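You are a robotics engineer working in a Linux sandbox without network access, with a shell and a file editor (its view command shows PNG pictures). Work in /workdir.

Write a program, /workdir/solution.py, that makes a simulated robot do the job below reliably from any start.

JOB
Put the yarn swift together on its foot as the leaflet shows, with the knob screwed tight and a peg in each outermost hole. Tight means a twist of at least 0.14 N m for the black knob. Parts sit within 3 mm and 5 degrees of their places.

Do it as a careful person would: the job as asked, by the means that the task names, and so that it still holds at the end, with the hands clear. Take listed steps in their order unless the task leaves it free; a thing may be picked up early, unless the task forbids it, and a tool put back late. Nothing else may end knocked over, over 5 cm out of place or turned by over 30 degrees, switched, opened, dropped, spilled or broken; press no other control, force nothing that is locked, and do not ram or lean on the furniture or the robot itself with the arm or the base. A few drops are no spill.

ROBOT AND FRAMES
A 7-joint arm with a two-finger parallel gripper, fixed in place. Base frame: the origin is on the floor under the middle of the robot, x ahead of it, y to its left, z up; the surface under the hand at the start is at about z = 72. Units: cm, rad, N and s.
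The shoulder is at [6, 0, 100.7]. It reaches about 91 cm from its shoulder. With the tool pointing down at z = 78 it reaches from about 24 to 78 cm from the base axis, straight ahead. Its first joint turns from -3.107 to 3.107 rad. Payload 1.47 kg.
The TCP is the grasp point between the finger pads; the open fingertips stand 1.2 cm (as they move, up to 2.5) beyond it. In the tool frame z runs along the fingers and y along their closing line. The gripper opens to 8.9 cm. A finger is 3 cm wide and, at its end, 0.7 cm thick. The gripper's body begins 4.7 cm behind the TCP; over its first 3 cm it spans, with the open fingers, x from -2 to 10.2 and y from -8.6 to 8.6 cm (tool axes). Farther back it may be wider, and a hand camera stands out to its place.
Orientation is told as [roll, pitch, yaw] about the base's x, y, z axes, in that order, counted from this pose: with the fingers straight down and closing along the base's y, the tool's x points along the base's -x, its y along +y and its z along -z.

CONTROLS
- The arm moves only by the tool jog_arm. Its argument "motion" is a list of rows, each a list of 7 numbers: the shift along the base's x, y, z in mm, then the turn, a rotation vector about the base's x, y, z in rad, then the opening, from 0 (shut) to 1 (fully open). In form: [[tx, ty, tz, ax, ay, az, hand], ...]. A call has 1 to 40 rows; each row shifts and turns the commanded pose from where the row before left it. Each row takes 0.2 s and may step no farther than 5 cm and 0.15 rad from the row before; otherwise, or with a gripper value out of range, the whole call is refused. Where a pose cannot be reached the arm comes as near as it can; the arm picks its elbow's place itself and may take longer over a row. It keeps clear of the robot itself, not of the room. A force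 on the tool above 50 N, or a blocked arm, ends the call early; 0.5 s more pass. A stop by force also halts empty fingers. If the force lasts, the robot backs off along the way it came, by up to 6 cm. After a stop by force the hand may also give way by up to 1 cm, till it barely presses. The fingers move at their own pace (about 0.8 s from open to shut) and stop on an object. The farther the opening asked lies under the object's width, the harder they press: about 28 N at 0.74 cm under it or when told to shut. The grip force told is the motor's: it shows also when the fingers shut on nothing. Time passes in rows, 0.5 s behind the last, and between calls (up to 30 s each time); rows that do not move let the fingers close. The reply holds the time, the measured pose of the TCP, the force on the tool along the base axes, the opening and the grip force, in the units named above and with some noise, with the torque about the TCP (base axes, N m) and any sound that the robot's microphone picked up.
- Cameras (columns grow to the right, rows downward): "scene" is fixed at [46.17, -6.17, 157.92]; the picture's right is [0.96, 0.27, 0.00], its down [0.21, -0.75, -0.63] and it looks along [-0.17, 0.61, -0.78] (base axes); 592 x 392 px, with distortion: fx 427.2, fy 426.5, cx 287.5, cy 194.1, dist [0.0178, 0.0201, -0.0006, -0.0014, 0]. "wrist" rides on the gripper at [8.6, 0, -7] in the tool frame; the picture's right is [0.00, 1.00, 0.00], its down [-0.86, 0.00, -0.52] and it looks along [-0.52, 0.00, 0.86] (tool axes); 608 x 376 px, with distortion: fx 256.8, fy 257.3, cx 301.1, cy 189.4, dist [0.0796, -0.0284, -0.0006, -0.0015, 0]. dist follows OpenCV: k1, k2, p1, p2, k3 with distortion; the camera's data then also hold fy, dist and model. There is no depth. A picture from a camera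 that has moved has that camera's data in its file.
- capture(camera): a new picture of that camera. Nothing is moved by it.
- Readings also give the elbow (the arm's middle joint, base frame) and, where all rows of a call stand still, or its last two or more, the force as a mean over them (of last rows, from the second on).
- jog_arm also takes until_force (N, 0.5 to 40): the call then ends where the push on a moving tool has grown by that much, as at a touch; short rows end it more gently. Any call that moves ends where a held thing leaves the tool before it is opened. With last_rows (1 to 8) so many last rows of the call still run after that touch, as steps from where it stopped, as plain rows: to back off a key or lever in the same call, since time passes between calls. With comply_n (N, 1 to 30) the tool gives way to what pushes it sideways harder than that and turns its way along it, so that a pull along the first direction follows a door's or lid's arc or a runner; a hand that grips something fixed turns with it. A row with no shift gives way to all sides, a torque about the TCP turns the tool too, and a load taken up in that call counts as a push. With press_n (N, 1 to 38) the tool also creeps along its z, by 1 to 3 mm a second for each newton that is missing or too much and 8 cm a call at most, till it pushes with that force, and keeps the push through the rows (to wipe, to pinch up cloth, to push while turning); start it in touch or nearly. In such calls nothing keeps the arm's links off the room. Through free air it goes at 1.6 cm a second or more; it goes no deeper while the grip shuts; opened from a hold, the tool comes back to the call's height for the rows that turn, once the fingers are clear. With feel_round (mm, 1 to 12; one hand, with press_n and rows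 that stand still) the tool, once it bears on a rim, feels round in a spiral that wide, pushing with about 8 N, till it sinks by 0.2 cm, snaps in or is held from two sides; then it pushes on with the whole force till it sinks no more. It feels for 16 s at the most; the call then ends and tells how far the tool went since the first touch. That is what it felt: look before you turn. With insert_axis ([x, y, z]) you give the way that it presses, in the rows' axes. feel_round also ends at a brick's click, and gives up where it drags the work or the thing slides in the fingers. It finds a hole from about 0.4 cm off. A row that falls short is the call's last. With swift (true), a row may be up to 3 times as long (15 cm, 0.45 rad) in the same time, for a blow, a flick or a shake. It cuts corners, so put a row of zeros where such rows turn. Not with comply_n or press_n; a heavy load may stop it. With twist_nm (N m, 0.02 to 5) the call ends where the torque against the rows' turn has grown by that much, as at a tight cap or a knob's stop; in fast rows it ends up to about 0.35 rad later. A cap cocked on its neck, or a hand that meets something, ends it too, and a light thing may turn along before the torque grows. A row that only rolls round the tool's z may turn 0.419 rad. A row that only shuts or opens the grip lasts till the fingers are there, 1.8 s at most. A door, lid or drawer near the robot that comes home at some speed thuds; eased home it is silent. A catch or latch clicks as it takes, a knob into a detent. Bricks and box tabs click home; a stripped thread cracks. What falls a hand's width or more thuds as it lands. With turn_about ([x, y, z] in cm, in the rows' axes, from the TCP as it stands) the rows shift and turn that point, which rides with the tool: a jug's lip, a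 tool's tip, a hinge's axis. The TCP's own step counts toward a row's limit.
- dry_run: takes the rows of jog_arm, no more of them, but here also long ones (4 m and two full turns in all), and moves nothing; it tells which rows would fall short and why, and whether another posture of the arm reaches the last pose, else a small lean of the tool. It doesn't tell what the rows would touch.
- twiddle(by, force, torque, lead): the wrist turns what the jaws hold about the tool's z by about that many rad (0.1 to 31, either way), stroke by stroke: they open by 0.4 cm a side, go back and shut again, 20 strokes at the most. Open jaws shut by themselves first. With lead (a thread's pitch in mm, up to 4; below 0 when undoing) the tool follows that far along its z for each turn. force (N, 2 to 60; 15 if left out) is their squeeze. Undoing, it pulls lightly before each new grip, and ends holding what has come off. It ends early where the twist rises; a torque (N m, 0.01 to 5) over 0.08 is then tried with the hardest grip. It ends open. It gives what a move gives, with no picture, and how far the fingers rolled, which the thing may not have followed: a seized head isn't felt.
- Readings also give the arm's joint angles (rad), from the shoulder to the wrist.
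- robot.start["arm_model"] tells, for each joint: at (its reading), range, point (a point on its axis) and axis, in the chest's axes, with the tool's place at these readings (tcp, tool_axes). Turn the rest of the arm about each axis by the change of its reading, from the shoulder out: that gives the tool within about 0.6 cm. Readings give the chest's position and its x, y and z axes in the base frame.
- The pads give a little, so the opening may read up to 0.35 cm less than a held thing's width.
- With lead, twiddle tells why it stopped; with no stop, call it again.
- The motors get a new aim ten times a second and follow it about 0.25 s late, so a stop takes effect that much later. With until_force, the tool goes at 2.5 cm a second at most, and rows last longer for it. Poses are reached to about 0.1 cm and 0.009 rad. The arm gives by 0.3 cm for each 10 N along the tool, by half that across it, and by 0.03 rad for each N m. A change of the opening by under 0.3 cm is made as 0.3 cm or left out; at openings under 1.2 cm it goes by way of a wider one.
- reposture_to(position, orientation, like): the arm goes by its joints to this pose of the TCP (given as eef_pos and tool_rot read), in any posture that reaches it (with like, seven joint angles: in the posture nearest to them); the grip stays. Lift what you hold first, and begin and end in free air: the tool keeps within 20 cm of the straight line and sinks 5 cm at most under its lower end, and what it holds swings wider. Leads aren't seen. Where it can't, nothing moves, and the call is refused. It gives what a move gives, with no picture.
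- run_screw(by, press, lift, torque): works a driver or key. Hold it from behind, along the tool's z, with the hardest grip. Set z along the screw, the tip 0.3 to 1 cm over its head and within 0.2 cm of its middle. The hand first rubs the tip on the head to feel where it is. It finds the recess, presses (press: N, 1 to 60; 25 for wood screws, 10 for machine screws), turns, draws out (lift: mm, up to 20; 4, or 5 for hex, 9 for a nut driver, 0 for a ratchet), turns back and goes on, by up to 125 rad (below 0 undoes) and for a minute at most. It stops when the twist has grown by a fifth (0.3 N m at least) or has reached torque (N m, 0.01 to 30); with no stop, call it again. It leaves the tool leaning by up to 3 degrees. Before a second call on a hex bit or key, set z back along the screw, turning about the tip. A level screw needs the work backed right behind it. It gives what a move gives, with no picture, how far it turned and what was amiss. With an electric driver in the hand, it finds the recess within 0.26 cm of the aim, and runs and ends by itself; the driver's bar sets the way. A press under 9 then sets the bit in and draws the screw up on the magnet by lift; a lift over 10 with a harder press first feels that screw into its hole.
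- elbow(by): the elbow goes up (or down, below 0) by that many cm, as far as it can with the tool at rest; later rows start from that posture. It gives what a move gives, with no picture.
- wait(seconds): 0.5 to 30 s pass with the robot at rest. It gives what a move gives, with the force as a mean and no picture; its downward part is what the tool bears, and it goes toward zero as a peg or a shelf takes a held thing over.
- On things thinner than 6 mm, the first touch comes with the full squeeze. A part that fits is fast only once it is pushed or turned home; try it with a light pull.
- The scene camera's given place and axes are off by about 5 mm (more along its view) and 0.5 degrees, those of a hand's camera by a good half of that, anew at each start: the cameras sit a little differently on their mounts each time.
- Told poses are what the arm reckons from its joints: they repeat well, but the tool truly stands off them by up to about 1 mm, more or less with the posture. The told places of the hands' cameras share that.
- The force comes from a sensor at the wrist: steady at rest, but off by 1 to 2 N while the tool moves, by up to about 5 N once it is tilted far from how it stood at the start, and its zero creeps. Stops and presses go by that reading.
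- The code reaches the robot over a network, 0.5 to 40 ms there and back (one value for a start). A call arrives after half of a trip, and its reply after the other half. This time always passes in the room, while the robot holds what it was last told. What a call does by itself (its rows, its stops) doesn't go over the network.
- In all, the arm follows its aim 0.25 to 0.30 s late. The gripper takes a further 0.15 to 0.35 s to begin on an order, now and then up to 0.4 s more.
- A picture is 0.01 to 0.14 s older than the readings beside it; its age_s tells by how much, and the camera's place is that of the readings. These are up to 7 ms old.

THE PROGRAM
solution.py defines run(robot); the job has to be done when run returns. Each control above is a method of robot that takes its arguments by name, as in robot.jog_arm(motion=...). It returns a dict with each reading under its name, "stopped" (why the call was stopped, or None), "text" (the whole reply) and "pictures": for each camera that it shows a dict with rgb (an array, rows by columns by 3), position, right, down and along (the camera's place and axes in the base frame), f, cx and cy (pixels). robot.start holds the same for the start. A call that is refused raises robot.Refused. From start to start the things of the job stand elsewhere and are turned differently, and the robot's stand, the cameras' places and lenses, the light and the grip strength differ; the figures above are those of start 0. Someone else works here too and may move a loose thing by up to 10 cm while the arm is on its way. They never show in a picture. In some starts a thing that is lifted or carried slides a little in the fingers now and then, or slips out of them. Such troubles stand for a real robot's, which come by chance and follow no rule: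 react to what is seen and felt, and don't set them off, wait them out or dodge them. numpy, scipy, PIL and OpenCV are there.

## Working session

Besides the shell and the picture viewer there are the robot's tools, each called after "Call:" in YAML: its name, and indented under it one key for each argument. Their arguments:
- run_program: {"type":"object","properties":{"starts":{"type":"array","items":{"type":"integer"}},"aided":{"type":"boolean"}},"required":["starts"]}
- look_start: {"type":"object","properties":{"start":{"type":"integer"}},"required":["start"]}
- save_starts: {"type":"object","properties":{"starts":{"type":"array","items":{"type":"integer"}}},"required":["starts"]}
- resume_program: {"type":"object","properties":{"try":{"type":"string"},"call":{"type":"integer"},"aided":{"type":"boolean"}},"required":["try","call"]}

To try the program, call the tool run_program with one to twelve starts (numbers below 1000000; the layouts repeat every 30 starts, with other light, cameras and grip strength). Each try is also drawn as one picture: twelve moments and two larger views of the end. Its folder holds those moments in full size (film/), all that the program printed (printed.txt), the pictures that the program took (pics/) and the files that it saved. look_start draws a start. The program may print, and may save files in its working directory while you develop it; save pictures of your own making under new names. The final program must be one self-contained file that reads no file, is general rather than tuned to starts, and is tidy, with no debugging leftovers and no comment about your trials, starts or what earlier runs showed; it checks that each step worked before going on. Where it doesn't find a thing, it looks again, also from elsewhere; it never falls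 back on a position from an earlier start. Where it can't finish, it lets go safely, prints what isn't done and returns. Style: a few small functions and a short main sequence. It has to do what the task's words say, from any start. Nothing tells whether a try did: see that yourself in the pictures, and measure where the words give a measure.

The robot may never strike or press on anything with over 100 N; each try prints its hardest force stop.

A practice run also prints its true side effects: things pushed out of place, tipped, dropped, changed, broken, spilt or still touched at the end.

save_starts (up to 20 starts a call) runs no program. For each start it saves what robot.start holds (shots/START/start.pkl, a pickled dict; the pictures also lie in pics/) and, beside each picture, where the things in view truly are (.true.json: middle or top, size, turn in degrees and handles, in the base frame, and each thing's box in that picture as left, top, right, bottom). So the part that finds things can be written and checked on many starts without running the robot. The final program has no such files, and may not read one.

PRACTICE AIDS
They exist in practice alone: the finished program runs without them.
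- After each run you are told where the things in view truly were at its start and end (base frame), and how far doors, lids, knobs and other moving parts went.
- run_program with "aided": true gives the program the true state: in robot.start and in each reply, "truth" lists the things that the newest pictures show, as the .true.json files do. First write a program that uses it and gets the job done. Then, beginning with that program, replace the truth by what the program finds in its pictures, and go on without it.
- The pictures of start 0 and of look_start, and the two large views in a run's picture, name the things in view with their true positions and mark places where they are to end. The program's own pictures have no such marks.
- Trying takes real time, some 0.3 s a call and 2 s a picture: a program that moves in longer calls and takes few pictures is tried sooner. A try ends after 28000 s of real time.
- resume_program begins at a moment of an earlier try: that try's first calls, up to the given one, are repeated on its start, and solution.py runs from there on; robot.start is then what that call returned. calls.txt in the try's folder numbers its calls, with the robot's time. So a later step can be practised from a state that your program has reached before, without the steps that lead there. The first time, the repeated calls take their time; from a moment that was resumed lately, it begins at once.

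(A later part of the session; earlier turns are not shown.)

```bash
cd /workdir && cat src/a_* src/b_* src/c_*
```

```text
"""Put the yarn swift together: washer, dark arm, pale arm, knob, then four pegs.

The wrist camera is calibrated on the holes of the swift's arms. Every part is
found in its pictures, measured again in the fingers, set in place and checked.
Lengths are in cm, angles in rad.
"""
from contextlib import suppress
from copy import copy
from dataclasses import dataclass, field, replace
from functools import cache, cached_property, partial
from itertools import permutations, product

import cv2
import numpy as np
from scipy.ndimage import gaussian_filter1d, maximum_filter
from scipy.optimize import least_squares, minimize
from scipy.spatial.transform import Rotation

UP = np.array([0.0, 0.0, 1.0])
TABLE = 72.0

# The kit. Heights of seats are those of a part's underside.
ARM_HALF, ARM_WIDTH, ARM_HEIGHT, NOTCH = 18.5, 2.6, 1.8, 0.9
KIT = {"washer": 1, "dark": 1, "pale": 1, "knob": 1, "peg": 4}
ARMS = ("dark", "pale")
HOLES = np.array([-16.2, -12.7, -9.2, 0.0, 9.2, 12.7, 16.2])
PEG_LENGTH, TENON, PEG_HEAD = 10.0, 1.5, 9.3
CROSS_TOP = TABLE + 7.5
SEAT = {"washer": TABLE + 5.2, "dark": TABLE + 5.7, "pale": TABLE + 5.7,
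        "knob": TABLE + 7.6, "peg": CROSS_TOP - TENON}
KNOB_ON_THREAD = TABLE + 8.33
TIGHT = 0.25  # N m, well over the 0.14 asked for
BOARD = 0.4  # thickness of the board that bears the pegs' block
PEG_IN_BLOCK = TABLE + 0.5
WIDTH = {"washer": 3.4, "dark": ARM_WIDTH, "pale": ARM_WIDTH, "knob": 3.1, "peg": 1.7}
HOVER = {"washer": 5.0, "dark": 4.2, "pale": 4.2, "knob": 2.6, "peg": 4.0}  # above the seat, for the last look
LEAFLET_HALF, LEAFLET_DEPTH, LEAFLET_HEIGHT = 21.0, 19.3, 26.5

# The robot.
SHOULDER = np.array([6.0, 0.0, 100.7])
FULL_OPENING = 8.88
LONGEST_STRETCH = 63.3
LOOKOUT = TABLE + 34.0  # height of the TCP for looking over the table
DOWNWARD = np.diag([-1.0, 1.0, -1.0])
FINGER = [(0.7, 0.0, 1.9), (1.2, 1.9, 4.2), (2.0, 4.2, 5.6), (4.2, 5.6, 7.2)]  # thickness, from, to behind the tip


class Trouble(Exception):
    """A step did not go as planned, and may be tried again."""


class Stuck(Exception):
    """The job cannot be finished."""


# ------------------------------------------------------------------ geometry

def heading(angle):
    return np.array([np.cos(angle), np.sin(angle), 0.0])


def bearing(vector):
    return np.arctan2(vector[1], vector[0])


def wrapped(angle, period=2 * np.pi):
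    return (angle + period / 2) % period - period / 2


def turn(vector):
    return Rotation.from_rotvec(vector).as_matrix()


def at_height(point, z):
    return np.array([point[0], point[1], z])


def apart(a, b):
    """Distance as seen from above."""
    return np.linalg.norm(a[..., :2] - b[..., :2], axis=-1)


@dataclass
class Pose:
    """A place and its axes. Parts have their origin in the middle of the underside."""
    at: np.ndarray
    axes: np.ndarray = field(default_factory=lambda: np.eye(3))

    def place(self, points):
        return self.at + np.asarray(points, float) @ self.axes.T

    def local(self, points):
        return (points - self.at) @ self.axes

    def __matmul__(self, other):
        return Pose(self.place(other.at), self.axes @ other.axes)

    def inverse(self):
        return Pose(-self.at @ self.axes, self.axes.T)

    def nudged(self, step):
        """Shifted and turned by six numbers along its own axes."""
        return self @ Pose(step[:3], turn(step[3:6]))

    def raised(self, height):
        return Pose(self.at + height * UP, self.axes)

    @property
    def angle(self):
        return bearing(self.axes[:, 0])

    @property
    def tilt(self):
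        return np.arccos(np.clip(self.axes[2, 2], -1, 1))


def flat(point, angle=0.0):
    return Pose(np.array(point, float), turn(angle * UP))


def turned(*profile):
    """Surface points of a convex turned piece, from (radius, height) pairs."""
    angles = np.linspace(0, 2 * np.pi, 48, endpoint=False)
    return np.array([[r * np.cos(a), r * np.sin(a), h] for r, h in profile for a in angles])


BAR = np.array([[x, side * y, z] for x in np.linspace(-ARM_HALF, ARM_HALF, 38) for side in (-1, 1)
                for y, z in ((1.2, 0.0), (1.3, 0.1), (1.3, 1.7), (1.2, 1.8))])
SHAPE = {
    "dark": [BAR], "pale": [BAR], "cross": [BAR, BAR[:, [1, 0, 2]]],
    "foot": [turned((6.0, 0.2), (6.22, 0.9), (6.1, 1.4))],
    "washer": [turned((1.7, 0.0), (1.7, 0.5))],
    "knob": [turned((1.53, 0.33), (1.53, 1.6), (1.3, 1.95))],
    "peg": [turned((0.22, 0.0), (0.43, 0.28), (0.43, TENON)), turned((0.885, TENON), (0.895, 1.8), (0.685, 2.3)),
            turned((0.685, 2.0), (0.645, 8.6)),
            turned((0.6, 8.5), (0.79, 8.9), (0.8, PEG_HEAD), (0.77, 9.6), (0.63, 9.85), (0.35, PEG_LENGTH))],
}


def hole_points(kind):
    """Middles of the holes on the upper side of an arm or of the whole cross."""
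    if kind not in ARMS + ("cross",):
        return np.zeros((0, 3))
    if kind == "cross":
        points = hole_points("pale")[HOLES != 0]
        return np.vstack([points, points[:, [1, 0, 2]]])
    points = np.c_[HOLES, 0 * HOLES, np.full(len(HOLES), ARM_HEIGHT)]
    points[HOLES == 0, 2] -= NOTCH if kind == "dark" else 0
    return points


def fingertip(width):
    """How far the fingertips stand beyond the TCP at an opening."""
    return np.sqrt(5.5 ** 2 - (width / 2 - 0.9) ** 2) - 3.0


def finger_boxes(width):
    """The fingers as boxes in the tool frame, each a list of (low, high) for x, y and z."""
    tip = fingertip(width)
    return [[(-1.5, 1.5), (side * width / 2, side * (width / 2 + thick)), (tip - to, tip - start)]
            for side in (-1, 1) for thick, start, to in FINGER]


def leaflet_corners(leaflet):
    """The leaflet's pose lies on the middle of its lower edge, with x pointing behind it."""
    return leaflet.place([[depth, side * (LEAFLET_HALF + 0.5), z] for side in (-1, 1)
                          for depth, z in ((0, 0), (LEAFLET_DEPTH, LEAFLET_HEIGHT), (LEAFLET_DEPTH, 0))])


# ------------------------------------------------------------------ pictures

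def ramp(values, low, high):
    return np.clip((values - low) / (high - low), 0, 1)


class View:
    """One picture with its camera. Colours are logarithms, counted from the table's blue."""

    def __init__(self, picture, mount=np.zeros(6)):
        left, _, right = np.linalg.svd(np.c_[picture["right"], picture["down"], picture["along"]])
        self.told = Pose(np.array(picture["position"], float), left @ right)
        self.camera = self.told.nudged(mount)
        self.focal = np.array([picture["f"], picture.get("fy", picture["f"])])
        self.middle = np.array([picture["cx"], picture["cy"]]) - 0.5
        self.lens = np.array(picture.get("dist", np.zeros(5)), float)
        self.rgb = cv2.GaussianBlur(np.asarray(picture["rgb"], np.float32), (0, 0), 0.6)
        self.seen = np.ones(self.rgb.shape[:2], np.float32)

    @cached_property
    def colour(self):
        red, green, blue = np.moveaxis(np.log(self.rgb + 8), 2, 0)
        warm, lit = red - blue, self.rgb[..., 1] > 45
        table = lit & (warm < np.percentile(warm[lit], 3) + 0.12)
        shades = {"red": red - green, "yellow": green - blue, "warm": warm, "light": green, "wood": red}
        return {name: shade - np.median(shade[table]) for name, shade in shades.items()}

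    def shade(self, name):
        """A colour channel, or how much each pixel looks like a material (0 to 1)."""
        c = self.colour
        if name not in c:
            neutral = ramp(c["warm"], 0.08, 0.16) * ramp(c["warm"], 0.6, 0.45)
            c[name] = {
                "table": lambda: ramp(c["warm"], 0.2, 0.1),
                "white": lambda: neutral * ramp(c["light"], 0.05, 0.3),
                "black": lambda: neutral * ramp(c["light"], -0.1, -0.4),
                "orange": lambda: ramp(c["red"], 0.42, 0.54),
                "gold": lambda: ramp(c["yellow"] - c["red"], 0.35, 0.6),
                "timber": lambda: ramp(c["warm"], 0.3, 0.55),
                "dull": lambda: -c["light"] - 2 * np.minimum(abs(c["warm"] - 0.33), 0.35),
            }[name]()
        return c[name]

    def project(self, points, camera=None):
        inside = (camera or self.camera).local(points)
        xy = inside[..., :2] / np.maximum(inside[..., 2:], 0.1)
        x, y = xy[..., :1], xy[..., 1:]
        k1, k2, p1, p2, k3 = self.lens
        r2 = np.minimum(x * x + y * y, 2.6)
        bent = xy * (1 + r2 * (k1 + r2 * (k2 + r2 * k3)) + 2 * np.clip(p1 * y + p2 * x, -0.1, 0.1))
        return (bent + r2 * [p2, p1]) * self.focal + self.middle

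    def read(self, image, pixels):
        pixels = np.asarray(pixels, np.float32)
        flat_pixels = pixels.reshape(-1, pixels.shape[-2], 2)
        values = cv2.remap(image, flat_pixels[..., 0], flat_pixels[..., 1], cv2.INTER_LINEAR)
        return values.reshape(pixels.shape[:-1] + image.shape[2:])

    def sample(self, names, points):
        """The named shades at these points of the room (0 where hidden), then whether they are seen."""
        pixels = self.project(points)
        seen = self.read(self.seen, pixels)
        return [self.read(self.shade(name), pixels) * seen for name in names] + [seen]

    def hide(self, corners):
        """Leave out what a convex body covers."""
        pairs = np.array(list(permutations(corners, 2)))
        points = np.vstack([pairs[:, 0] * t + pairs[:, 1] * (1 - t) for t in np.linspace(0.5, 1, 8)])
        points = points[self.camera.local(points)[:, 2] > 1.5]
        if len(points) > 2:
            hull = cv2.convexHull(self.project(points).astype(np.int32))
            cv2.fillConvexPoly(self.seen, hull, 0)
            cv2.polylines(self.seen, [hull], True, 0, 5)

    def whole(self):
        """The same view with nothing left out."""
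        view = copy(self)
        view.seen = np.ones_like(self.seen)
        return view


def floor_grid(middle, half, step, z):
    ticks = np.arange(-half, half + step / 2, step)
    x, y = np.meshgrid(ticks + middle[0], ticks + middle[1])
    return np.dstack([x, y, np.full_like(x, z)])


def ring_mean(image, inner, outer, step):
    reach = int(outer / step)
    radius = step * np.hypot(*np.mgrid[-reach:reach + 1, -reach:reach + 1])
    kernel = ((radius >= inner) & (radius <= outer)).astype(np.float32)
    return cv2.filter2D(image, -1, kernel / kernel.sum())


def peaks(score, grid, least, spacing):
    """(score, point) of the local maxima, best first, no two of them closer than spacing."""
    found = []
    rows, columns = np.nonzero((score > least) & (score == maximum_filter(score, 5)))
    for row, column in sorted(zip(rows, columns), key=lambda index: -score[index])[:400]:
        if all(apart(grid[row, column], point) > spacing for _, point in found):
            found.append((score[row, column], grid[row, column]))
    return found


def falling(profiles):
    """How much each profile falls from one sample to the next."""
    return -gaussian_filter1d(profiles, 3, axis=1, order=1, mode="nearest")


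def steepest(slopes, ticks):
    """The tick at which each row of slopes is greatest."""
    near = abs(np.arange(len(ticks)) - slopes.argmax(1)[:, None]) <= 8
    weight = np.clip(slopes - 0.6 * slopes.max(1, keepdims=True), 0, None) * near + 1e-12
    return (weight * ticks).sum(1) / weight.sum(1)


# ------------------------------------------------------------------ measuring

FINE = 0.2
# The shade that falls at a part's outline, and by how much per pixel at least.
OUTLINE_SHADE = {"washer": ("yellow", 0.06), "knob": ("dull", 0.06), "peg": ("red", 0.025),
                 **dict.fromkeys(("foot", "cross") + ARMS, ("warm", 0.07))}


def outline(view, kind, pose):
    """Points of a part, in its own frame, that form its outline, with the normals there."""
    hulls, points, normals = [], [np.zeros((0, 3))], [np.zeros((0, 2))]
    for piece in SHAPE[kind]:
        seen_from = view.camera.local(pose.place(piece))
        piece = piece[np.hypot(*seen_from[:, :2].T) < 1.6 * seen_from[:, 2]]
        if len(piece) > 2:
            pixels = view.project(pose.place(piece)).astype(np.float32)
            order = cv2.convexHull(pixels, returnPoints=False)[:, 0]
            hulls.append((piece[order], pixels[order]))
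    for corners, pixels in hulls:
        side = np.roll(pixels, -1, 0) - pixels
        length = np.linalg.norm(side, axis=1) + 1e-6
        ends = np.cumsum(length)
        marks = np.linspace(0, ends[-1], int(np.clip(ends[-1] / 2, 12, 200)), endpoint=False)
        k = np.searchsorted(ends, marks, "right")
        share = 1 - ((ends[k] - marks) / length[k])[:, None]
        free = [all(cv2.pointPolygonTest(other, tuple(pixel), True) < -0.5
                    for _, other in hulls if other is not pixels) for pixel in pixels[k] + share * side[k]]
        points.append((corners[k] + share * (np.roll(corners, -1, 0)[k] - corners[k]))[free])
        normals.append((side[k, ::-1] * [1, -1] / length[k, None])[free])
    return np.vstack(points), np.vstack(normals)


def outline_marks(view, kind, pose, reach):
    """Edges sought within reach of a part's outline. From afar they are told by the part's shade, then by any contrast.

    Rows hold the point, the normal, the pixel (nan where none is found) and whether the shade is right there.
    """
    points, normals = outline(view, kind, pose)
    if not len(points):
        return np.zeros((0, 8))
    pixels = view.project(pose.place(points))
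    span = max(3.0, reach * view.focal[0] / np.linalg.norm(pose.at - view.camera.at))
    ticks = np.arange(-span, span, 0.25)
    lines = pixels[:, None] + ticks[:, None] * normals[:, None]
    name, least = OUTLINE_SHADE[kind]
    slopes = 4 * falling(view.read(view.shade(name), lines)) / least
    right_shade = slopes.max(1) > 1
    if reach < FINE:
        slopes = np.linalg.norm(falling(view.read(view.rgb, lines)), axis=2) * np.exp(-(ticks / span) ** 2)
    offsets = np.where(slopes.max(1) > 1, steepest(slopes, ticks), np.nan)
    inside = np.all((pixels > span) & (pixels < np.array(view.seen.shape[::-1]) - span - 1), axis=1)
    marks = np.c_[points, normals, pixels + offsets[:, None] * normals, right_shade]
    return marks[inside & (view.read(view.seen, pixels) > 0.5)]


def centre_hole(view, point, axes):
    """The exact middle of the hole near a point, in the plane of axes; nan if it is not round."""
    rim = np.array([heading(a) for a in np.linspace(0, 2 * np.pi, 32, endpoint=False)])
    ticks = np.linspace(0.3, 0.75, 24)
    design = np.c_[rim[:, :2], np.ones(len(rim))]
    for _ in range(8):
        colours = view.read(view.rgb, view.project(point + (rim @ axes.T)[:, None] * ticks[:, None]))
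        unlike_wood = np.linalg.norm(colours - colours[:, -2:].mean(1, keepdims=True), axis=-1)
        contrast = unlike_wood[:, :10].max(1) + 1e-6
        inside = ramp(np.maximum.accumulate(unlike_wood[:, ::-1], axis=1) / contrast[:, None], 0.3, 0.7)
        radii = ticks[0] + np.ptp(ticks) * inside.mean(1)
        weights = clear = np.minimum(contrast / (0.2 * colours[:, -1].mean() + 1), 1)
        for _ in range(3):
            circle = np.linalg.lstsq(design * weights[:, None], radii * weights, rcond=None)[0]
            weights = clear / np.hypot(1, (design @ circle - radii) / 0.03)
        point = point + axes[:, :2] @ circle[:2]
    return point if weights.mean() > 0.45 and 0.38 < circle[2] < 0.56 else np.full(3, np.nan)


def hole_scores(view, grid, step):
    """How much each point of a grid looks like a dark hole in wood, and how light the wood is."""
    wood, timber, seen = view.sample(["wood", "timber"], grid)
    around = ring_mean(wood, 0.65, 1.0, step)
    uneven = np.sqrt(np.abs(ring_mean(wood * wood, 0.65, 1.0, step) - around ** 2))
    score = around - ring_mean(wood, 0, 0.3, step) - uneven
    fits = (ring_mean(timber, 0.65, 1.0, step) > 0.4) & (ring_mean(seen, 0, 1.0, step) > 0.98)
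    return score * fits, around


def hole_marks(view, kind, pose, reach=0.0):
    """The holes of an arm, in the form of outline_marks. With reach, the darkest spot that near is taken."""
    marks = []
    for hole in hole_points(kind):
        near, sight = pose.place(hole), view.camera.at - pose.place(hole)
        if (sight @ pose.axes[:, 2] < 0.55 * np.linalg.norm(sight) or np.linalg.norm(sight) > 52
                or view.sample([], pose.place(hole + floor_grid((0, 0), 0.6, 0.6, 0)))[0].min() < 1):
            continue
        if reach:
            grid = pose.place(hole + floor_grid((0, 0), reach + 1.0, 0.1, 0.0))
            near = grid[10:-10, 10:-10].reshape(-1, 3)[hole_scores(view, grid, 0.1)[0][10:-10, 10:-10].argmax()]
        pixel = view.project(centre_hole(view, near, pose.axes))
        marks += [[*hole, *normal, *pixel, True] for normal in ((1, 0), (0, 1), (-1, 0), (0, -1))]
    return np.reshape(marks, (-1, 8))


def misfit(view, pose, marks, camera=None):
    """How many pixels each mark lies inside the part's outline."""
    return ((view.project(pose.place(marks[:, :3]), camera) - marks[:, 5:7]) * marks[:, 3:5]).sum(1)


def measure(kind, pose, views, slack, reach=0.8):
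    """Fit a part to its edges and holes. slack gives how far each of its six freedoms may be off.

    Returns the pose and the share of the sought marks that agree with it.
    """
    scale, guess = np.r_[slack, 0.7], np.zeros(7)
    pivot = flat(PEG_HEAD * UP * (kind == "peg"))

    def moved(x):
        return (pose @ pivot).nudged(x * scale) @ pivot.inverse()

    for search in (reach, reach, max(reach / 2, FINE), 0.15, 0.12):
        near = moved(guess)
        marks = [outline_marks(view, kind, near, search) for view in views]
        if search < FINE:
            marks = [np.vstack([edges] + [hole_marks(view, kind, near)] * 4) for view, edges in zip(views, marks)]

        def errors(x):
            return np.concatenate([misfit(view, moved(x), m) + x[6] * scale[6] for view, m in zip(views, marks)])

        soft = 0.4 + 6 * (search - 0.12)
        guess = least_squares(lambda x: np.r_[0.7 * soft * np.arctan(np.nan_to_num(errors(x)) / soft), x], guess).x
    agreeing = (abs(errors(guess)) < 1.0) * np.vstack(marks)[:, 7]
    return moved(guess), agreeing.sum() / max(len(agreeing), 20)


def sag_between(before, after, arm):
    """How far the outermost hole of an arm has sunk from one picture to the next."""
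    x, y = np.meshgrid(np.arange(3, ARM_HALF + 0.1, 0.07), np.arange(-1.4, 1.41, 0.07))
    top = np.dstack([x, y, np.full_like(x, ARM_HEIGHT)])
    was = np.dstack(before.sample(["wood", "warm"], arm.place(top)))

    def mismatch(motion):
        sag, swing, shift = motion
        moved = arm.nudged(np.array([shift, 0, 0, 0, sag / HOLES[-1], swing / HOLES[-1]]))
        now = np.dstack(after.sample(["wood", "warm"], moved.place(top)))
        seen = was[..., 2:] * now[..., 2:] > 0.99
        change = (now - was)[..., :2] * seen
        detail = cv2.GaussianBlur(change, (0, 0), 1) - cv2.GaussianBlur(change, (0, 0), 4)
        return np.sqrt(np.log1p((detail / 0.05) ** 2).sum() / max(seen.sum(), 1)) + 3 * shift ** 2

    return minimize(mismatch, np.zeros(3), method="Powell", bounds=[(-0.3, 1), (-0.4, 0.4), (-0.15, 0.15)],
                    options={"xtol": 0.01, "ftol": 1e-3}).x[0]


def calibrate(views, arms):
    """The camera's error on its mount, from the arms' holes seen from several sides; and the misfit."""
    slide = np.array([1, 1, 0, 0, 0, 1.0])
    guess = np.zeros(6 + 6 * len(arms))

    def placed(x):
        return {kind: pose.nudged(step * slide) for (kind, pose), step in zip(arms.items(), x[6:].reshape(-1, 6))}

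    for reach in (1.4, 0.4):
        marks = [(view, kind, hole_marks(view, kind, pose, reach))
                 for view in views for kind, pose in placed(guess).items()]

        def errors(x):
            poses = placed(x)
            found = np.concatenate([misfit(v, poses[k], m, v.told.nudged(x[:6])) for v, k, m in marks])
            return found[np.isfinite(found)]

        guess = least_squares(lambda x: np.r_[errors(x), 0.3 * x[:3], 15 * x[3:6], 0.01 * x[6:]],
                              guess, loss="soft_l1", f_scale=0.3).x
        for view in views:
            view.camera = view.told.nudged(guess[:6])
    left = abs(errors(guess))
    return guess[:6], np.percentile(left, 85) if len(left) > 120 else np.inf


# ------------------------------------------------------------------ finding

def find_foot(view):
    """The orange disc on the blue table, or None."""
    step = 0.5
    grid = floor_grid((10, 0), 85, step, TABLE + 1.2)
    warm, table, _ = view.sample(["warm", "table"], grid)
    warm = np.minimum(warm, 1.0)
    score = ring_mean(warm, 0, 5.5, step) - ring_mean(warm, 7, 9, step)
    found = peaks(score * (ring_mean(table, 7, 11, step) > 0.25), grid, 0.5, 10)
    return flat(at_height(found[0][1], TABLE)) if found else None


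def find_leaflet(views, foot):
    """The leaflet's lower edge: a white border of known length that faces the foot. Or None."""
    step, best, found = 0.4, 0.4, None
    across, deep = np.meshgrid(np.arange(-45, 45, step), np.arange(7, 40, step))
    points = np.dstack([deep, across, 0 * deep])
    for angle in bearing(foot.at - SHOULDER) + np.radians(np.arange(-60, 61, 1.5)):
        frame = flat(foot.at, angle)
        white, seen = np.sum([v.sample(["white"], frame.place(points)) for v in views], axis=0)
        white = cv2.blur(white / np.maximum(seen, 1), (int(2 * LEAFLET_HALF / step), 2))
        score = white[3:] - white[:-3]
        if score.max() > best:
            best = score.max()
            found = flat(frame.place(points[1:-2].reshape(-1, 3)[score.argmax()]), angle)
    return found


def find_arm(kind, views, foot, z=TABLE):
    """The arm with its underside at height z, by the pattern of its holes: a list of one pose or none."""
    grid = floor_grid(foot.at, 55, 0.12, z + ARM_HEIGHT)
    bar = np.array([[x, y, ARM_HEIGHT] for x in np.arange(-18, 18.1, 1.0) for y in (-0.8, 0.8)])
    guesses = []
    for view in views:
        score, wood = hole_scores(view, grid, 0.12)
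        right_tone = (wood > 0.42) if kind == "pale" else (wood < 0.42)
        holes = np.array([point for _, point in peaks(score * right_tone, grid, 0.2, 1.5)[:40]])
        for first, second in permutations(holes, 2):
            for inner, outer in ((4, 5), (5, 6), (4, 6)):
                if abs(apart(first, second) - HOLES[outer] + HOLES[inner]) < 0.4:
                    angle = bearing(second - first)
                    pose = flat(at_height(first - HOLES[inner] * heading(angle), z), angle)
                    hits = np.sum(apart(pose.place(hole_points(kind))[:, None], holes).min(1) < 0.6)
                    timber, seen = np.sum([v.sample(["timber"], pose.place(bar)) for v in views], axis=0)
                    guesses.append((hits + 12 * timber.sum() / max(seen.sum(), 1), pose))
    score, pose = max(guesses, key=lambda guess: guess[0], default=(0, None))
    return [pose] if score > 11.5 else []


def find_cross(views, foot):
    """The direction of the dark arm on the spindle: a list of one angle or none."""
    angles = np.radians(np.arange(0, 180, 1.0))
    bar = np.array([[x, y, CROSS_TOP - TABLE] for x in np.r_[-18:-6.5, 7:18.5] for y in (-0.9, 0.9)])
    points = np.array([flat(foot.at, angle).place(bar) for angle in angles])
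    timber, wood, seen = np.sum([view.sample(["timber", "wood"], points) for view in views], axis=(0, 3))
    score = (timber - np.maximum(wood - 0.3 * seen, 0)) / np.maximum(seen, 1)
    score = gaussian_filter1d(score, 1.5, mode="wrap")
    return [angles[score.argmax()]] if score.max() > 0.6 else []


def find_discs(kind, views, foot):
    """Places where the washer or the knob seems to lie, the likeliest first."""
    step, name, z = 0.25, {"washer": "gold", "knob": "black"}[kind], {"washer": 1.0, "knob": 1.3}[kind]
    grid = floor_grid(foot.at, 50, step, TABLE + z)
    scores = []
    for view in views:
        shade, table, _ = view.sample([name, "table"], grid)
        score = ring_mean(shade, 0, 1.4, step) - ring_mean(shade, 2.4, 3.2, step)
        scores.append(score * (ring_mean(table, 0, 8, step) > 0.15))
    score = 0.7 * np.max(scores, axis=0) + 0.3 * np.mean(scores, axis=0)
    return [flat(at_height(point, TABLE + 0.4)) for _, point in peaks(score, grid, 0.3, 3)]


def find_standing_pegs(views, foot):
    """Pegs in their block: places whose whole upright line looks orange from every side."""
    heights = PEG_IN_BLOCK + np.linspace(2.3, 9.7, 7)
    grid = floor_grid(foot.at, 36, 0.2, PEG_IN_BLOCK)
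    orange, seen = np.sum([view.sample(["orange"], grid + (z - PEG_IN_BLOCK) * UP)
                           for view in views for z in heights], axis=0)
    score = cv2.GaussianBlur(orange / np.maximum(seen, 2 * len(heights)), (0, 0), 1.5)
    return [flat(point) for _, point in peaks(score * (apart(grid, foot.at) > 8), grid, 0.6, 2.8)]
```

```bash
cd /workdir && cat src/d_* src/e_* src/f_*
```

```text
# ------------------------------------------------------------------ room and reach

def tool(at, facing, lean=0.0, roll=0.0):
    """A pose of the TCP. The camera is on the side that it faces; lean tips the fingers that way."""
    return Pose(np.array(at, float), Rotation.from_euler("xyz", [roll, lean, facing + np.pi]).as_matrix() @ DOWNWARD)


def tool_angles(pose):
    """(facing, lean, roll), with facing counted so that the wrist never turns through its stop."""
    roll, lean, yaw = Rotation.from_matrix(pose.axes @ DOWNWARD).as_euler("xyz")
    outward = bearing(pose.at - SHOULDER)
    return np.array([outward + wrapped(yaw + np.pi - outward), lean, roll])


def wrist_twist(pose):
    return abs(tool_angles(pose)[0] - bearing(pose.at - SHOULDER))


def stretch(pose):
    """The distance that upper arm and forearm have to span."""
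    along = pose.axes[:, 2]
    wrist = pose.at - 24.7 * along - SHOULDER
    return np.hypot(wrist @ along, np.linalg.norm(np.cross(wrist, along)) - 7.6)


def within_reach(pose):
    """The pose, drawn toward the shoulder as far as need be."""
    while stretch(pose) > LONGEST_STRETCH:
        pose = Pose(pose.at - 0.3 * heading(bearing(pose.at - SHOULDER)), pose.axes)
    return pose


def between(start, end, step):
    """Poses on the straight way from start to end, a row's step apart."""
    first, last = tool_angles(start), tool_angles(end)
    count = int(max(np.linalg.norm(end.at - start.at) / step, np.linalg.norm(last - first) / 0.12)) + 1
    return [tool(start.at + t * (end.at - start.at), *(first + t * (last - first)))
            for t in np.arange(1, count + 1) / count]


# For collisions, a body is a set of upright cylinders: rows of x, y, z, radius and half height.
BULK = {
    "foot": [(0, 0, top / 2, radius, top / 2) for radius, top in ((6.3, 1.5), (5, 1.9), (3.2, 3), (2.1, 5.2), (0.5, 8.7))],
    "washer": [(0, 0, 0.25, 1.7, 0.25)],
    "knob": [(0, 0, 1.0, 1.55, 1.0)],
    "peg": [(0, 0, z, 0.88, 0.88) for z in np.linspace(0.88, 9.12, 6)],
    "block": [(0, 0, 0.5, 2.0, 1.0)],
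    **dict.fromkeys(ARMS, [(x, 0, 0.9, 1.4, 0.9) for x in np.linspace(-17.3, 17.3, 29)]),
}


@cache
def hand_bulk(opening):
    """The fingers, the gripper's body with the camera, and the wrist, in the tool frame."""
    rows = []
    for thick, start, end in FINGER:
        radius = min(thick / 2, 0.75)
        for x, out, back in product(np.linspace(radius - 1.5, 1.5 - radius, 4), {radius, thick - radius},
                                    (start + radius, end - radius)):
            rows += [(x, side * (opening / 2 + out), fingertip(opening) - back, radius, radius) for side in (-1, 1)]
    rows += [(x, y, -5.7, 1.0, 1.0) for x, y in product(np.linspace(-1, 9.2, 7), np.linspace(-4, 4, 6))]
    rows += [(x, y, -10.2, 2.5, 2.5) for x, y in product(np.linspace(-2, 8.2, 4), np.linspace(-4.2, 4.2, 4))]
    return np.array(rows + [(0, 0, z, 6.5, 6.5) for z in (-17, -25)])


@dataclass(eq=False)
class Part:
    kind: str
    pose: Pose

    def bulk(self, frame=Pose(np.zeros(3))):
        rows = np.array(BULK[self.kind], float)
        return np.c_[(frame @ self.pose).place(rows[:, :3]), rows[:, 3:]]


@dataclass
class Bench:
    """What is known of the table. Fitted parts turn with the cross and are given in its frame."""
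    foot: Pose
    cross: Pose = None
    leaflet: Pose = None
    loose: list = field(default_factory=list)
    fitted: list = field(default_factory=list)
    views: list = field(default_factory=list)

    def obstacles(self, but=None):
        return np.vstack([Part("foot", self.foot).bulk()] + [part.bulk(self.cross) for part in self.fitted]
                         + [part.bulk() for part in self.loose if part is not but])

    def hand_gaps(self, pose, opening, obstacles):
        """As gaps, for the hand at a pose; the last column is the sloping leaflet."""
        rows = hand_bulk(opening)
        body = np.c_[pose.place(rows[:, :3]), rows[:, 3:]]
        beside, above = gaps(body, obstacles)
        depth, side, height = self.leaflet.local(body[:, :3]).T
        slope = np.minimum((depth + body[:, 3] + 1.0) / LEAFLET_DEPTH, 1.0) * LEAFLET_HEIGHT
        return np.c_[beside, abs(side) - body[:, 3] - LEAFLET_HALF - 1.5], np.c_[above, height - body[:, 3] / 2 - slope]


def of_kind(parts, *kinds):
    return [part for part in parts if part.kind in kinds]


def gaps(body, obstacles):
    """How far each cylinder of a body stays beside, and above, each obstacle."""
    beside = apart(body[:, None], obstacles) - body[:, 3:4] - obstacles[:, 3]
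    return beside, body[:, 2:3] - body[:, 4:5] - obstacles[:, 2] - obstacles[:, 4]


def lift_needed(beside, above):
    return np.max(1.2 - above[beside < 1.5], initial=0.0)


# ------------------------------------------------------------------ choosing grips

# Where the pads take a part (in its frame), how far behind the fingertips that lies, and the opening before.
HOLD = {"washer": ((0, 0, 0.25), 0.28, 4.8), "knob": ((0, 0, 1.2), 0.55, 4.6), "peg": ((0, 0, PEG_HEAD), 1.7, 2.8),
        "dark": ((-2.0, 0, 0.9), 0.65, 4.2), "pale": ((-3.2, 0, 0.9), 0.65, 4.2)}
SPINS = np.radians(np.arange(0, 360, 10))


def rating(bench, pose, opening, obstacles, headroom=12.0):
    """How good a pose of the hand is: free of things, upright and easy on the wrist. Below 0 it is unfit."""
    if max(stretch(pose), stretch(pose.raised(headroom))) > LONGEST_STRETCH or wrist_twist(pose) > 2.3:
        return -9.0
    room = np.maximum(*bench.hand_gaps(pose, opening, obstacles)).min()
    return min(room, 1.2) * (1 - 0.7 * abs(tool_angles(pose)[1])) * (1 - 0.08 * wrist_twist(pose))


def grip_at(part, facing, lean):
    """The pose of the TCP that takes a part, with the fingertips clear of the table."""
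    point, inset, _ = HOLD[part.kind]
    frame = flat(part.pose.at, facing) if part.kind in ARMS else part.pose
    axes = tool(part.pose.at, facing, lean).axes
    tips = frame.place(point) + inset * axes[:, 2]
    tips[2] = max(tips[2], TABLE + (0.12 if part.kind == "washer" else 0.22) + 1.5 * abs(np.sin(lean)))
    return Pose(tips - fingertip(WIDTH[part.kind]) * axes[:, 2], axes)


def in_fingers(grip, part):
    """The part in the frame of a tool that has shut on it, which centres and squares it."""
    seen = grip.inverse() @ part.pose
    pitch = np.arctan2(-seen.axes[0, 2], -seen.axes[2, 2])
    return Part(part.kind, Pose(seen.at * [1, 0, 1], turn([0, pitch, 0]) @ DOWNWARD))


def best_seat(bench, load, seats):
    """Of a part's equal seats, the one that suits the hand best, with its rating."""
    obstacles = bench.obstacles()
    hovering = [(bench.cross @ seat @ load.pose.inverse()).raised(HOVER[load.kind]) for seat in seats]
    headroom = 3.0 if load.kind == "peg" else 12.0
    scores = [rating(bench, pose, HOLD[load.kind][2], obstacles, headroom) for pose in hovering]
    return max(scores), seats[np.argmax(scores)]


def best_grip(bench, part, seats=None):
    """(rating, facing, lean) of the best grip on a part from which one of the seats is reached."""
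    obstacles = bench.obstacles(but=part)
    facings = part.pose.angle + np.array([0, np.pi]) if part.kind in ARMS else SPINS
    leans = (0.0, 0.1, 0.2) if part.kind == "washer" else np.arange(0, 0.65, 0.1)
    rated = [(rating(bench, grip_at(part, facing, lean), HOLD[part.kind][2], obstacles), facing, lean)
             for lean in leans for facing in facings]
    feasible = {}
    for score, facing, lean in sorted(rated, reverse=True):
        load = in_fingers(grip_at(part, facing, lean), part)
        if seats is not None and lean not in feasible:
            feasible[lean] = best_seat(bench, load, seats)[0] > 0.2
        if score > 0.05 and feasible.get(lean, True):
            return score, facing, lean
    return -9.0, 0.0, 0.0


# ------------------------------------------------------------------ the hand

class Hand:
    """Moves, grips and takes pictures. What it holds, its load, is given in the tool frame."""

    def __init__(self, robot):
        self.robot, self.reading = robot, robot.start
        self.opening, self.mount = FULL_OPENING, np.zeros(6)
        self.load = self.as_gripped = self.taken_from = None

    @property
    def pose(self):
        roll, lean, yaw = self.reading["tool_rot"]
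        return tool(self.reading["eef_pos"], yaw - np.pi, lean, roll)

    @property
    def width(self):
        return self.reading["gripper_width"]

    @property
    def held(self):
        return self.pose @ self.load.pose

    def order(self, control, **arguments):
        try:
            self.reading = getattr(self.robot, control)(**arguments)
        except self.robot.Refused as refusal:
            raise Trouble(f"{control} was refused: {refusal}") from None

    def follow(self, corners, step, **options):
        """Go straight from corner to corner. Returns whether something stopped the hand."""
        poses = [self.pose]
        for corner in corners:
            poses += between(poses[-1], corner, step) + [corner]
        rows = [[*10 * (b.at - a.at), *Rotation.from_matrix(b.axes @ a.axes.T).as_rotvec(), self.opening / FULL_OPENING]
                for a, b in zip(poses, poses[1:] + poses[-1:])]
        for first in range(0, len(rows), 40):
            self.order("jog_arm", motion=np.array(rows[first:first + 40]).tolist(), **options)
            if self.load and self.width < WIDTH[self.load.kind] - 0.7:
                self.load = None
                raise Trouble("a part slipped out of the fingers")
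            if self.reading["stopped"]:
                return True
        return False

    def move(self, *corners, step=3.5):
        if self.follow(corners, step) or np.linalg.norm(self.pose.at - corners[-1].at) > 1.0:
            raise Trouble("the hand did not get where it should")

    def swing_over(self, point):
        """Go by the joints to high above a point of the table, with the wrist in the middle of its range."""
        outward = float(bearing(point - SHOULDER))
        above = within_reach(tool(at_height(point, LOOKOUT), outward))
        self.order("reposture_to", position=above.at.tolist(), orientation=[0.0, 0.0, outward - np.pi],
                   like=[outward, 0.3, 0.0, 1.4, 0.0, 1.1, 0.0])

    def bring(self, goal):
        """Put the load exactly at a pose. The joints stick and overshoot, so correct by part of the error, in little hops."""
        self.move(goal.raised(0.3) @ self.load.pose.inverse(), step=1.5)
        for _ in range(8):
            nearer = Pose(self.pose.at + (goal.at - self.held.at) * [0.4, 0.4, 0.9], self.pose.axes)
            self.move(nearer.raised(0.3), nearer, step=0.2)
            if apart(goal.at, self.held.at) < 0.03:
                break

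    def lower(self, goal, force=4.0, step=0.16):
        """Go down to a pose of the TCP, or until something is touched. Returns whether it was."""
        return self.follow([goal, goal], step, until_force=force)

    def feel_round(self, width_mm):
        """Ease the load over an edge of the spindle."""
        self.order("jog_arm", motion=[[0.0] * 7] * 3, press_n=4.0, feel_round=width_mm, insert_axis=[0, 0, -1])

    def is_held(self):
        """Whether the load resists a small push to either side."""
        rest = self.pose
        held = all(self.follow([rest.nudged(np.array([0, side, 0, 0, 0, 0]))] * 2, 0.1, until_force=2.5) for side in (0.4, -0.4))
        self.move(rest)
        return held

    def open_to(self, opening):
        self.opening, self.load = opening, None
        self.order("jog_arm", motion=[[0.0] * 6 + [opening / FULL_OPENING]] * 3)

    def look(self):
        view = View(self.robot.capture(camera="wrist")["pictures"]["wrist"], self.mount)
        for box in finger_boxes(self.width):
            view.hide(self.pose.place(list(product(*box))))
        return view

    def look_past_peg(self):
        view = self.look()
        view.hide(self.held.place(list(product((-1.0, 1.0), (-1.0, 1.0), (0.0, PEG_LENGTH)))))
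        return view


def travel(hand, bench, goal):
    """Go to a pose over all that is in the way, and no higher. An arm is first drawn away from the leaflet."""
    corners, obstacles = [hand.pose, goal], bench.obstacles()
    if hand.load and hand.load.kind in ARMS:
        behind = bench.leaflet.axes[:, 0]
        corners.insert(1, Pose(hand.pose.at - max((hand.held.at - bench.foot.at) @ behind, 0) * behind, hand.pose.axes))
    level = [Pose(at_height(corner.at, max(hand.pose.at[2], goal.at[2])), corner.axes) for corner in corners]
    lift = 0.0
    for pose in [pose for start, end in zip(level, level[1:]) for pose in between(start, end, 1.5)]:
        lift = max(lift, lift_needed(*bench.hand_gaps(pose, max(hand.opening, round(hand.width)), obstacles)))
        if hand.load:
            lift = max(lift, lift_needed(*gaps(hand.load.bulk(pose), obstacles)))
    hand.move(*[within_reach(corner.raised(lift)) for corner in level], goal)


def look_from(hand, bench, pose):
    """A picture from a pose, or from as near to it as there is room."""
    pose = within_reach(pose)
    travel(hand, bench, within_reach(pose.raised(lift_needed(*bench.hand_gaps(pose, hand.opening, bench.obstacles())))))
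    return hand.look()


# ------------------------------------------------------------------ looking over the table

# How far a part's first guess may be off, in each of its six freedoms.
ON_TABLE = {"washer": [1, 1, 1, 0, 0, 0], "knob": [1, 1, 0, 0, 0, 0], "peg": [0.4, 0.4, 0, 0, 0, 0],
            **dict.fromkeys(ARMS, [1, 1, 0, 0, 0, 0.05])}
# Where the parts belong, in the frame of the cross.
PLACES = {kind: [(SEAT[kind] - SEAT["dark"]) * UP + (kind == "peg") * HOLES[-1] * heading(k * np.pi / 2) for k in range(count)]
          for kind, count in KIT.items()}


def seats_at(kind, point):
    """The ways in which a part may be turned in its place."""
    return [flat(point, angle) for angle in {"dark": (0, np.pi), "pale": (np.pi / 2, -np.pi / 2)}.get(kind, SPINS)]


def overviews(hand, bench, attempt):
    """Pictures of the table from the left, the middle and the right; every attempt from other places."""
    outward = bench.leaflet.angle if bench.leaflet else bearing(bench.foot.at - SHOULDER)
    frame = flat(at_height(bench.foot.at, LOOKOUT) + 5 * bool(attempt) * heading(2.4 * attempt), outward)
    hand.opening = FULL_OPENING
    views = []
    for ahead, aside, facing, lean in ((-4, 20, np.pi / 2, 0), (2, 3, 0, 0.12), (-3, -18, -np.pi / 2, 0)):
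        pose = within_reach(tool(frame.place([ahead, aside, 0]), outward + facing, lean))
        hand.move(within_reach(Pose(at_height(hand.pose.at, LOOKOUT), hand.pose.axes)), pose)
        views.append(hand.look())
    return views


def sight(kind, bench):
    """The loose parts of a kind that the last overviews show."""
    views, foot, fitted = bench.views, bench.foot, of_kind(bench.fitted, kind)
    if kind == "peg":
        guesses = [guess for guess in find_standing_pegs(views, foot)
                   if all(apart(guess.at, bench.cross.place(peg.pose.at)) > 1.5 for peg in fitted)]
    elif kind in ARMS:
        guesses = find_arm(kind, views, foot)
    else:
        guesses = find_discs(kind, views, foot)[:3]
    if kind == "knob":
        heights = [measure(kind, guess, views, [1, 1, 0.5, 0, 0, 0])[0].at[2] for guess in guesses]
        guesses = [flat(at_height(guess.at, TABLE + BOARD * (z > TABLE + BOARD / 2))) for guess, z in zip(guesses, heights)]
    fits = [measure(kind, guess, views, ON_TABLE[kind]) for guess in guesses]
    return [Part(kind, pose) for pose, share in fits if share > 0.4][:KIT[kind] - len(fitted)]


def sight_cross(bench, views, near_hub=True):
    """Measure the spindle's place and how the arms on it have turned."""
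    foot, share = measure("foot", bench.foot, views, [0.1, 0.1, 0, 0, 0, 0], 0.3) if near_hub else (None, 0)
    cross = flat(at_height((foot if share > 0.3 else bench.foot).at, SEAT["dark"]), bench.cross.angle)
    arms, play = len(of_kind(bench.fitted, *ARMS)), 0.03 if near_hub else 0.1
    if arms:
        cross, share = measure("dark" if arms == 1 else "cross", cross, views, [play, play, 0, 0, 0, 0.2])
    if share > 0.4:
        bench.cross = cross


def is_seated(bench, part):
    """Whether the last overviews show a part in its seat. The arms have some play, which shifts the pegs' holes."""
    seat, play = bench.cross @ part.pose, 0.3 if part.kind == "peg" else 0.1
    pose, share = measure(part.kind, seat, bench.views, [play, play, 0.5, 0.02, 0.02, 0.02 * (part.kind in ARMS)])
    return share > 0.45 and apart(pose.at, seat.at) < 3 * play and abs(pose.at[2] - seat.at[2]) < 0.3


def survey(hand, bench, in_work=None):
    """Find the leaflet, the cross and all loose parts, and see which seats of the kind in work are filled.

    While something is missing, look again from elsewhere.
    """
    for attempt in range(4):
        bench.views = overviews(hand, bench, attempt)
        bench.leaflet = find_leaflet(bench.views, bench.foot) or bench.leaflet
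        expected = [Part(in_work, seats_at(in_work, point)[0]) for point in PLACES.get(in_work, [])]
        bench.fitted = [part for part in bench.fitted if part.kind != in_work] + expected
        if of_kind(bench.fitted, *ARMS):
            for angle in find_cross(bench.views, bench.foot):
                bench.cross = flat(bench.cross.at, bench.cross.angle + wrapped(angle - bench.cross.angle, np.pi))
            sight_cross(bench, bench.views)
        bench.fitted = [part for part in bench.fitted if part not in expected or is_seated(bench, part)]
        for view in bench.views:
            view.hide(leaflet_corners(bench.leaflet))
        bench.loose = [part for kind in KIT if len(of_kind(bench.fitted, kind)) < KIT[kind]
                       for part in sight(kind, bench)]
        bench.loose += [Part("block", peg.pose) for peg in of_kind(bench.loose, "peg")]
        missing = [kind for kind in KIT if len(of_kind(bench.loose + bench.fitted, kind)) < KIT[kind]]
        if not missing:
            return
    raise Stuck("not found: " + ", ".join(missing))


def seek_foot(hand):
    """The foot as the scene camera shows it; failing that, swing the arm round and look with both cameras."""
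    foot, outward = find_foot(View(hand.robot.start["pictures"]["scene"])), bearing(hand.pose.at - SHOULDER)
    for aside in (0.0, 0.7, -0.7):
        if foot is None:
            hand.swing_over(SHOULDER + 45 * heading(outward + aside))
            foot = find_foot(hand.look()) or find_foot(View(hand.robot.capture(camera="scene")["pictures"]["scene"]))
    if foot is None:
        raise Stuck("not found: foot")
    return foot


def get_bearings(hand):
    """Find the foot and the leaflet, and calibrate the wrist camera."""
    bench = Bench(seek_foot(hand))
    hand.swing_over(bench.foot.at)
    for attempt in range(4):
        views = overviews(hand, bench, attempt)
        bench.foot = measure("foot", find_foot(views[1]) or bench.foot, views, [1, 1, 0, 0, 0, 0], 1.2)[0]
        bench.leaflet = find_leaflet(views, bench.foot)
        if bench.leaflet is None:
            continue
        for view in views:
            view.hide(leaflet_corners(bench.leaflet))
        arms = {kind: pose for kind in ARMS for pose in find_arm(kind, views, bench.foot)}
        if not arms:
            continue
        nearest = min(arms.values(), key=lambda arm: apart(arm.at, SHOULDER))
        outward = bearing(nearest.at - SHOULDER)
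        for facing in outward + np.array([-np.pi / 2, 0, np.pi / 2]):
            views.append(look_from(hand, bench, tool(nearest.at - 6 * heading(outward) + 21 * UP, facing)))
        hand.mount, misfit_px = calibrate(views, arms)
        bench.foot, share = measure("foot", bench.foot, views, [1, 1, 0, 0, 0, 0], 1.0)
        if misfit_px < 0.5 and share > 0.5:
            bench.cross = flat(at_height(bench.foot.at, SEAT["dark"]))
            return bench
    raise Stuck("the foot, the leaflet or the arms are not to be made out")
```

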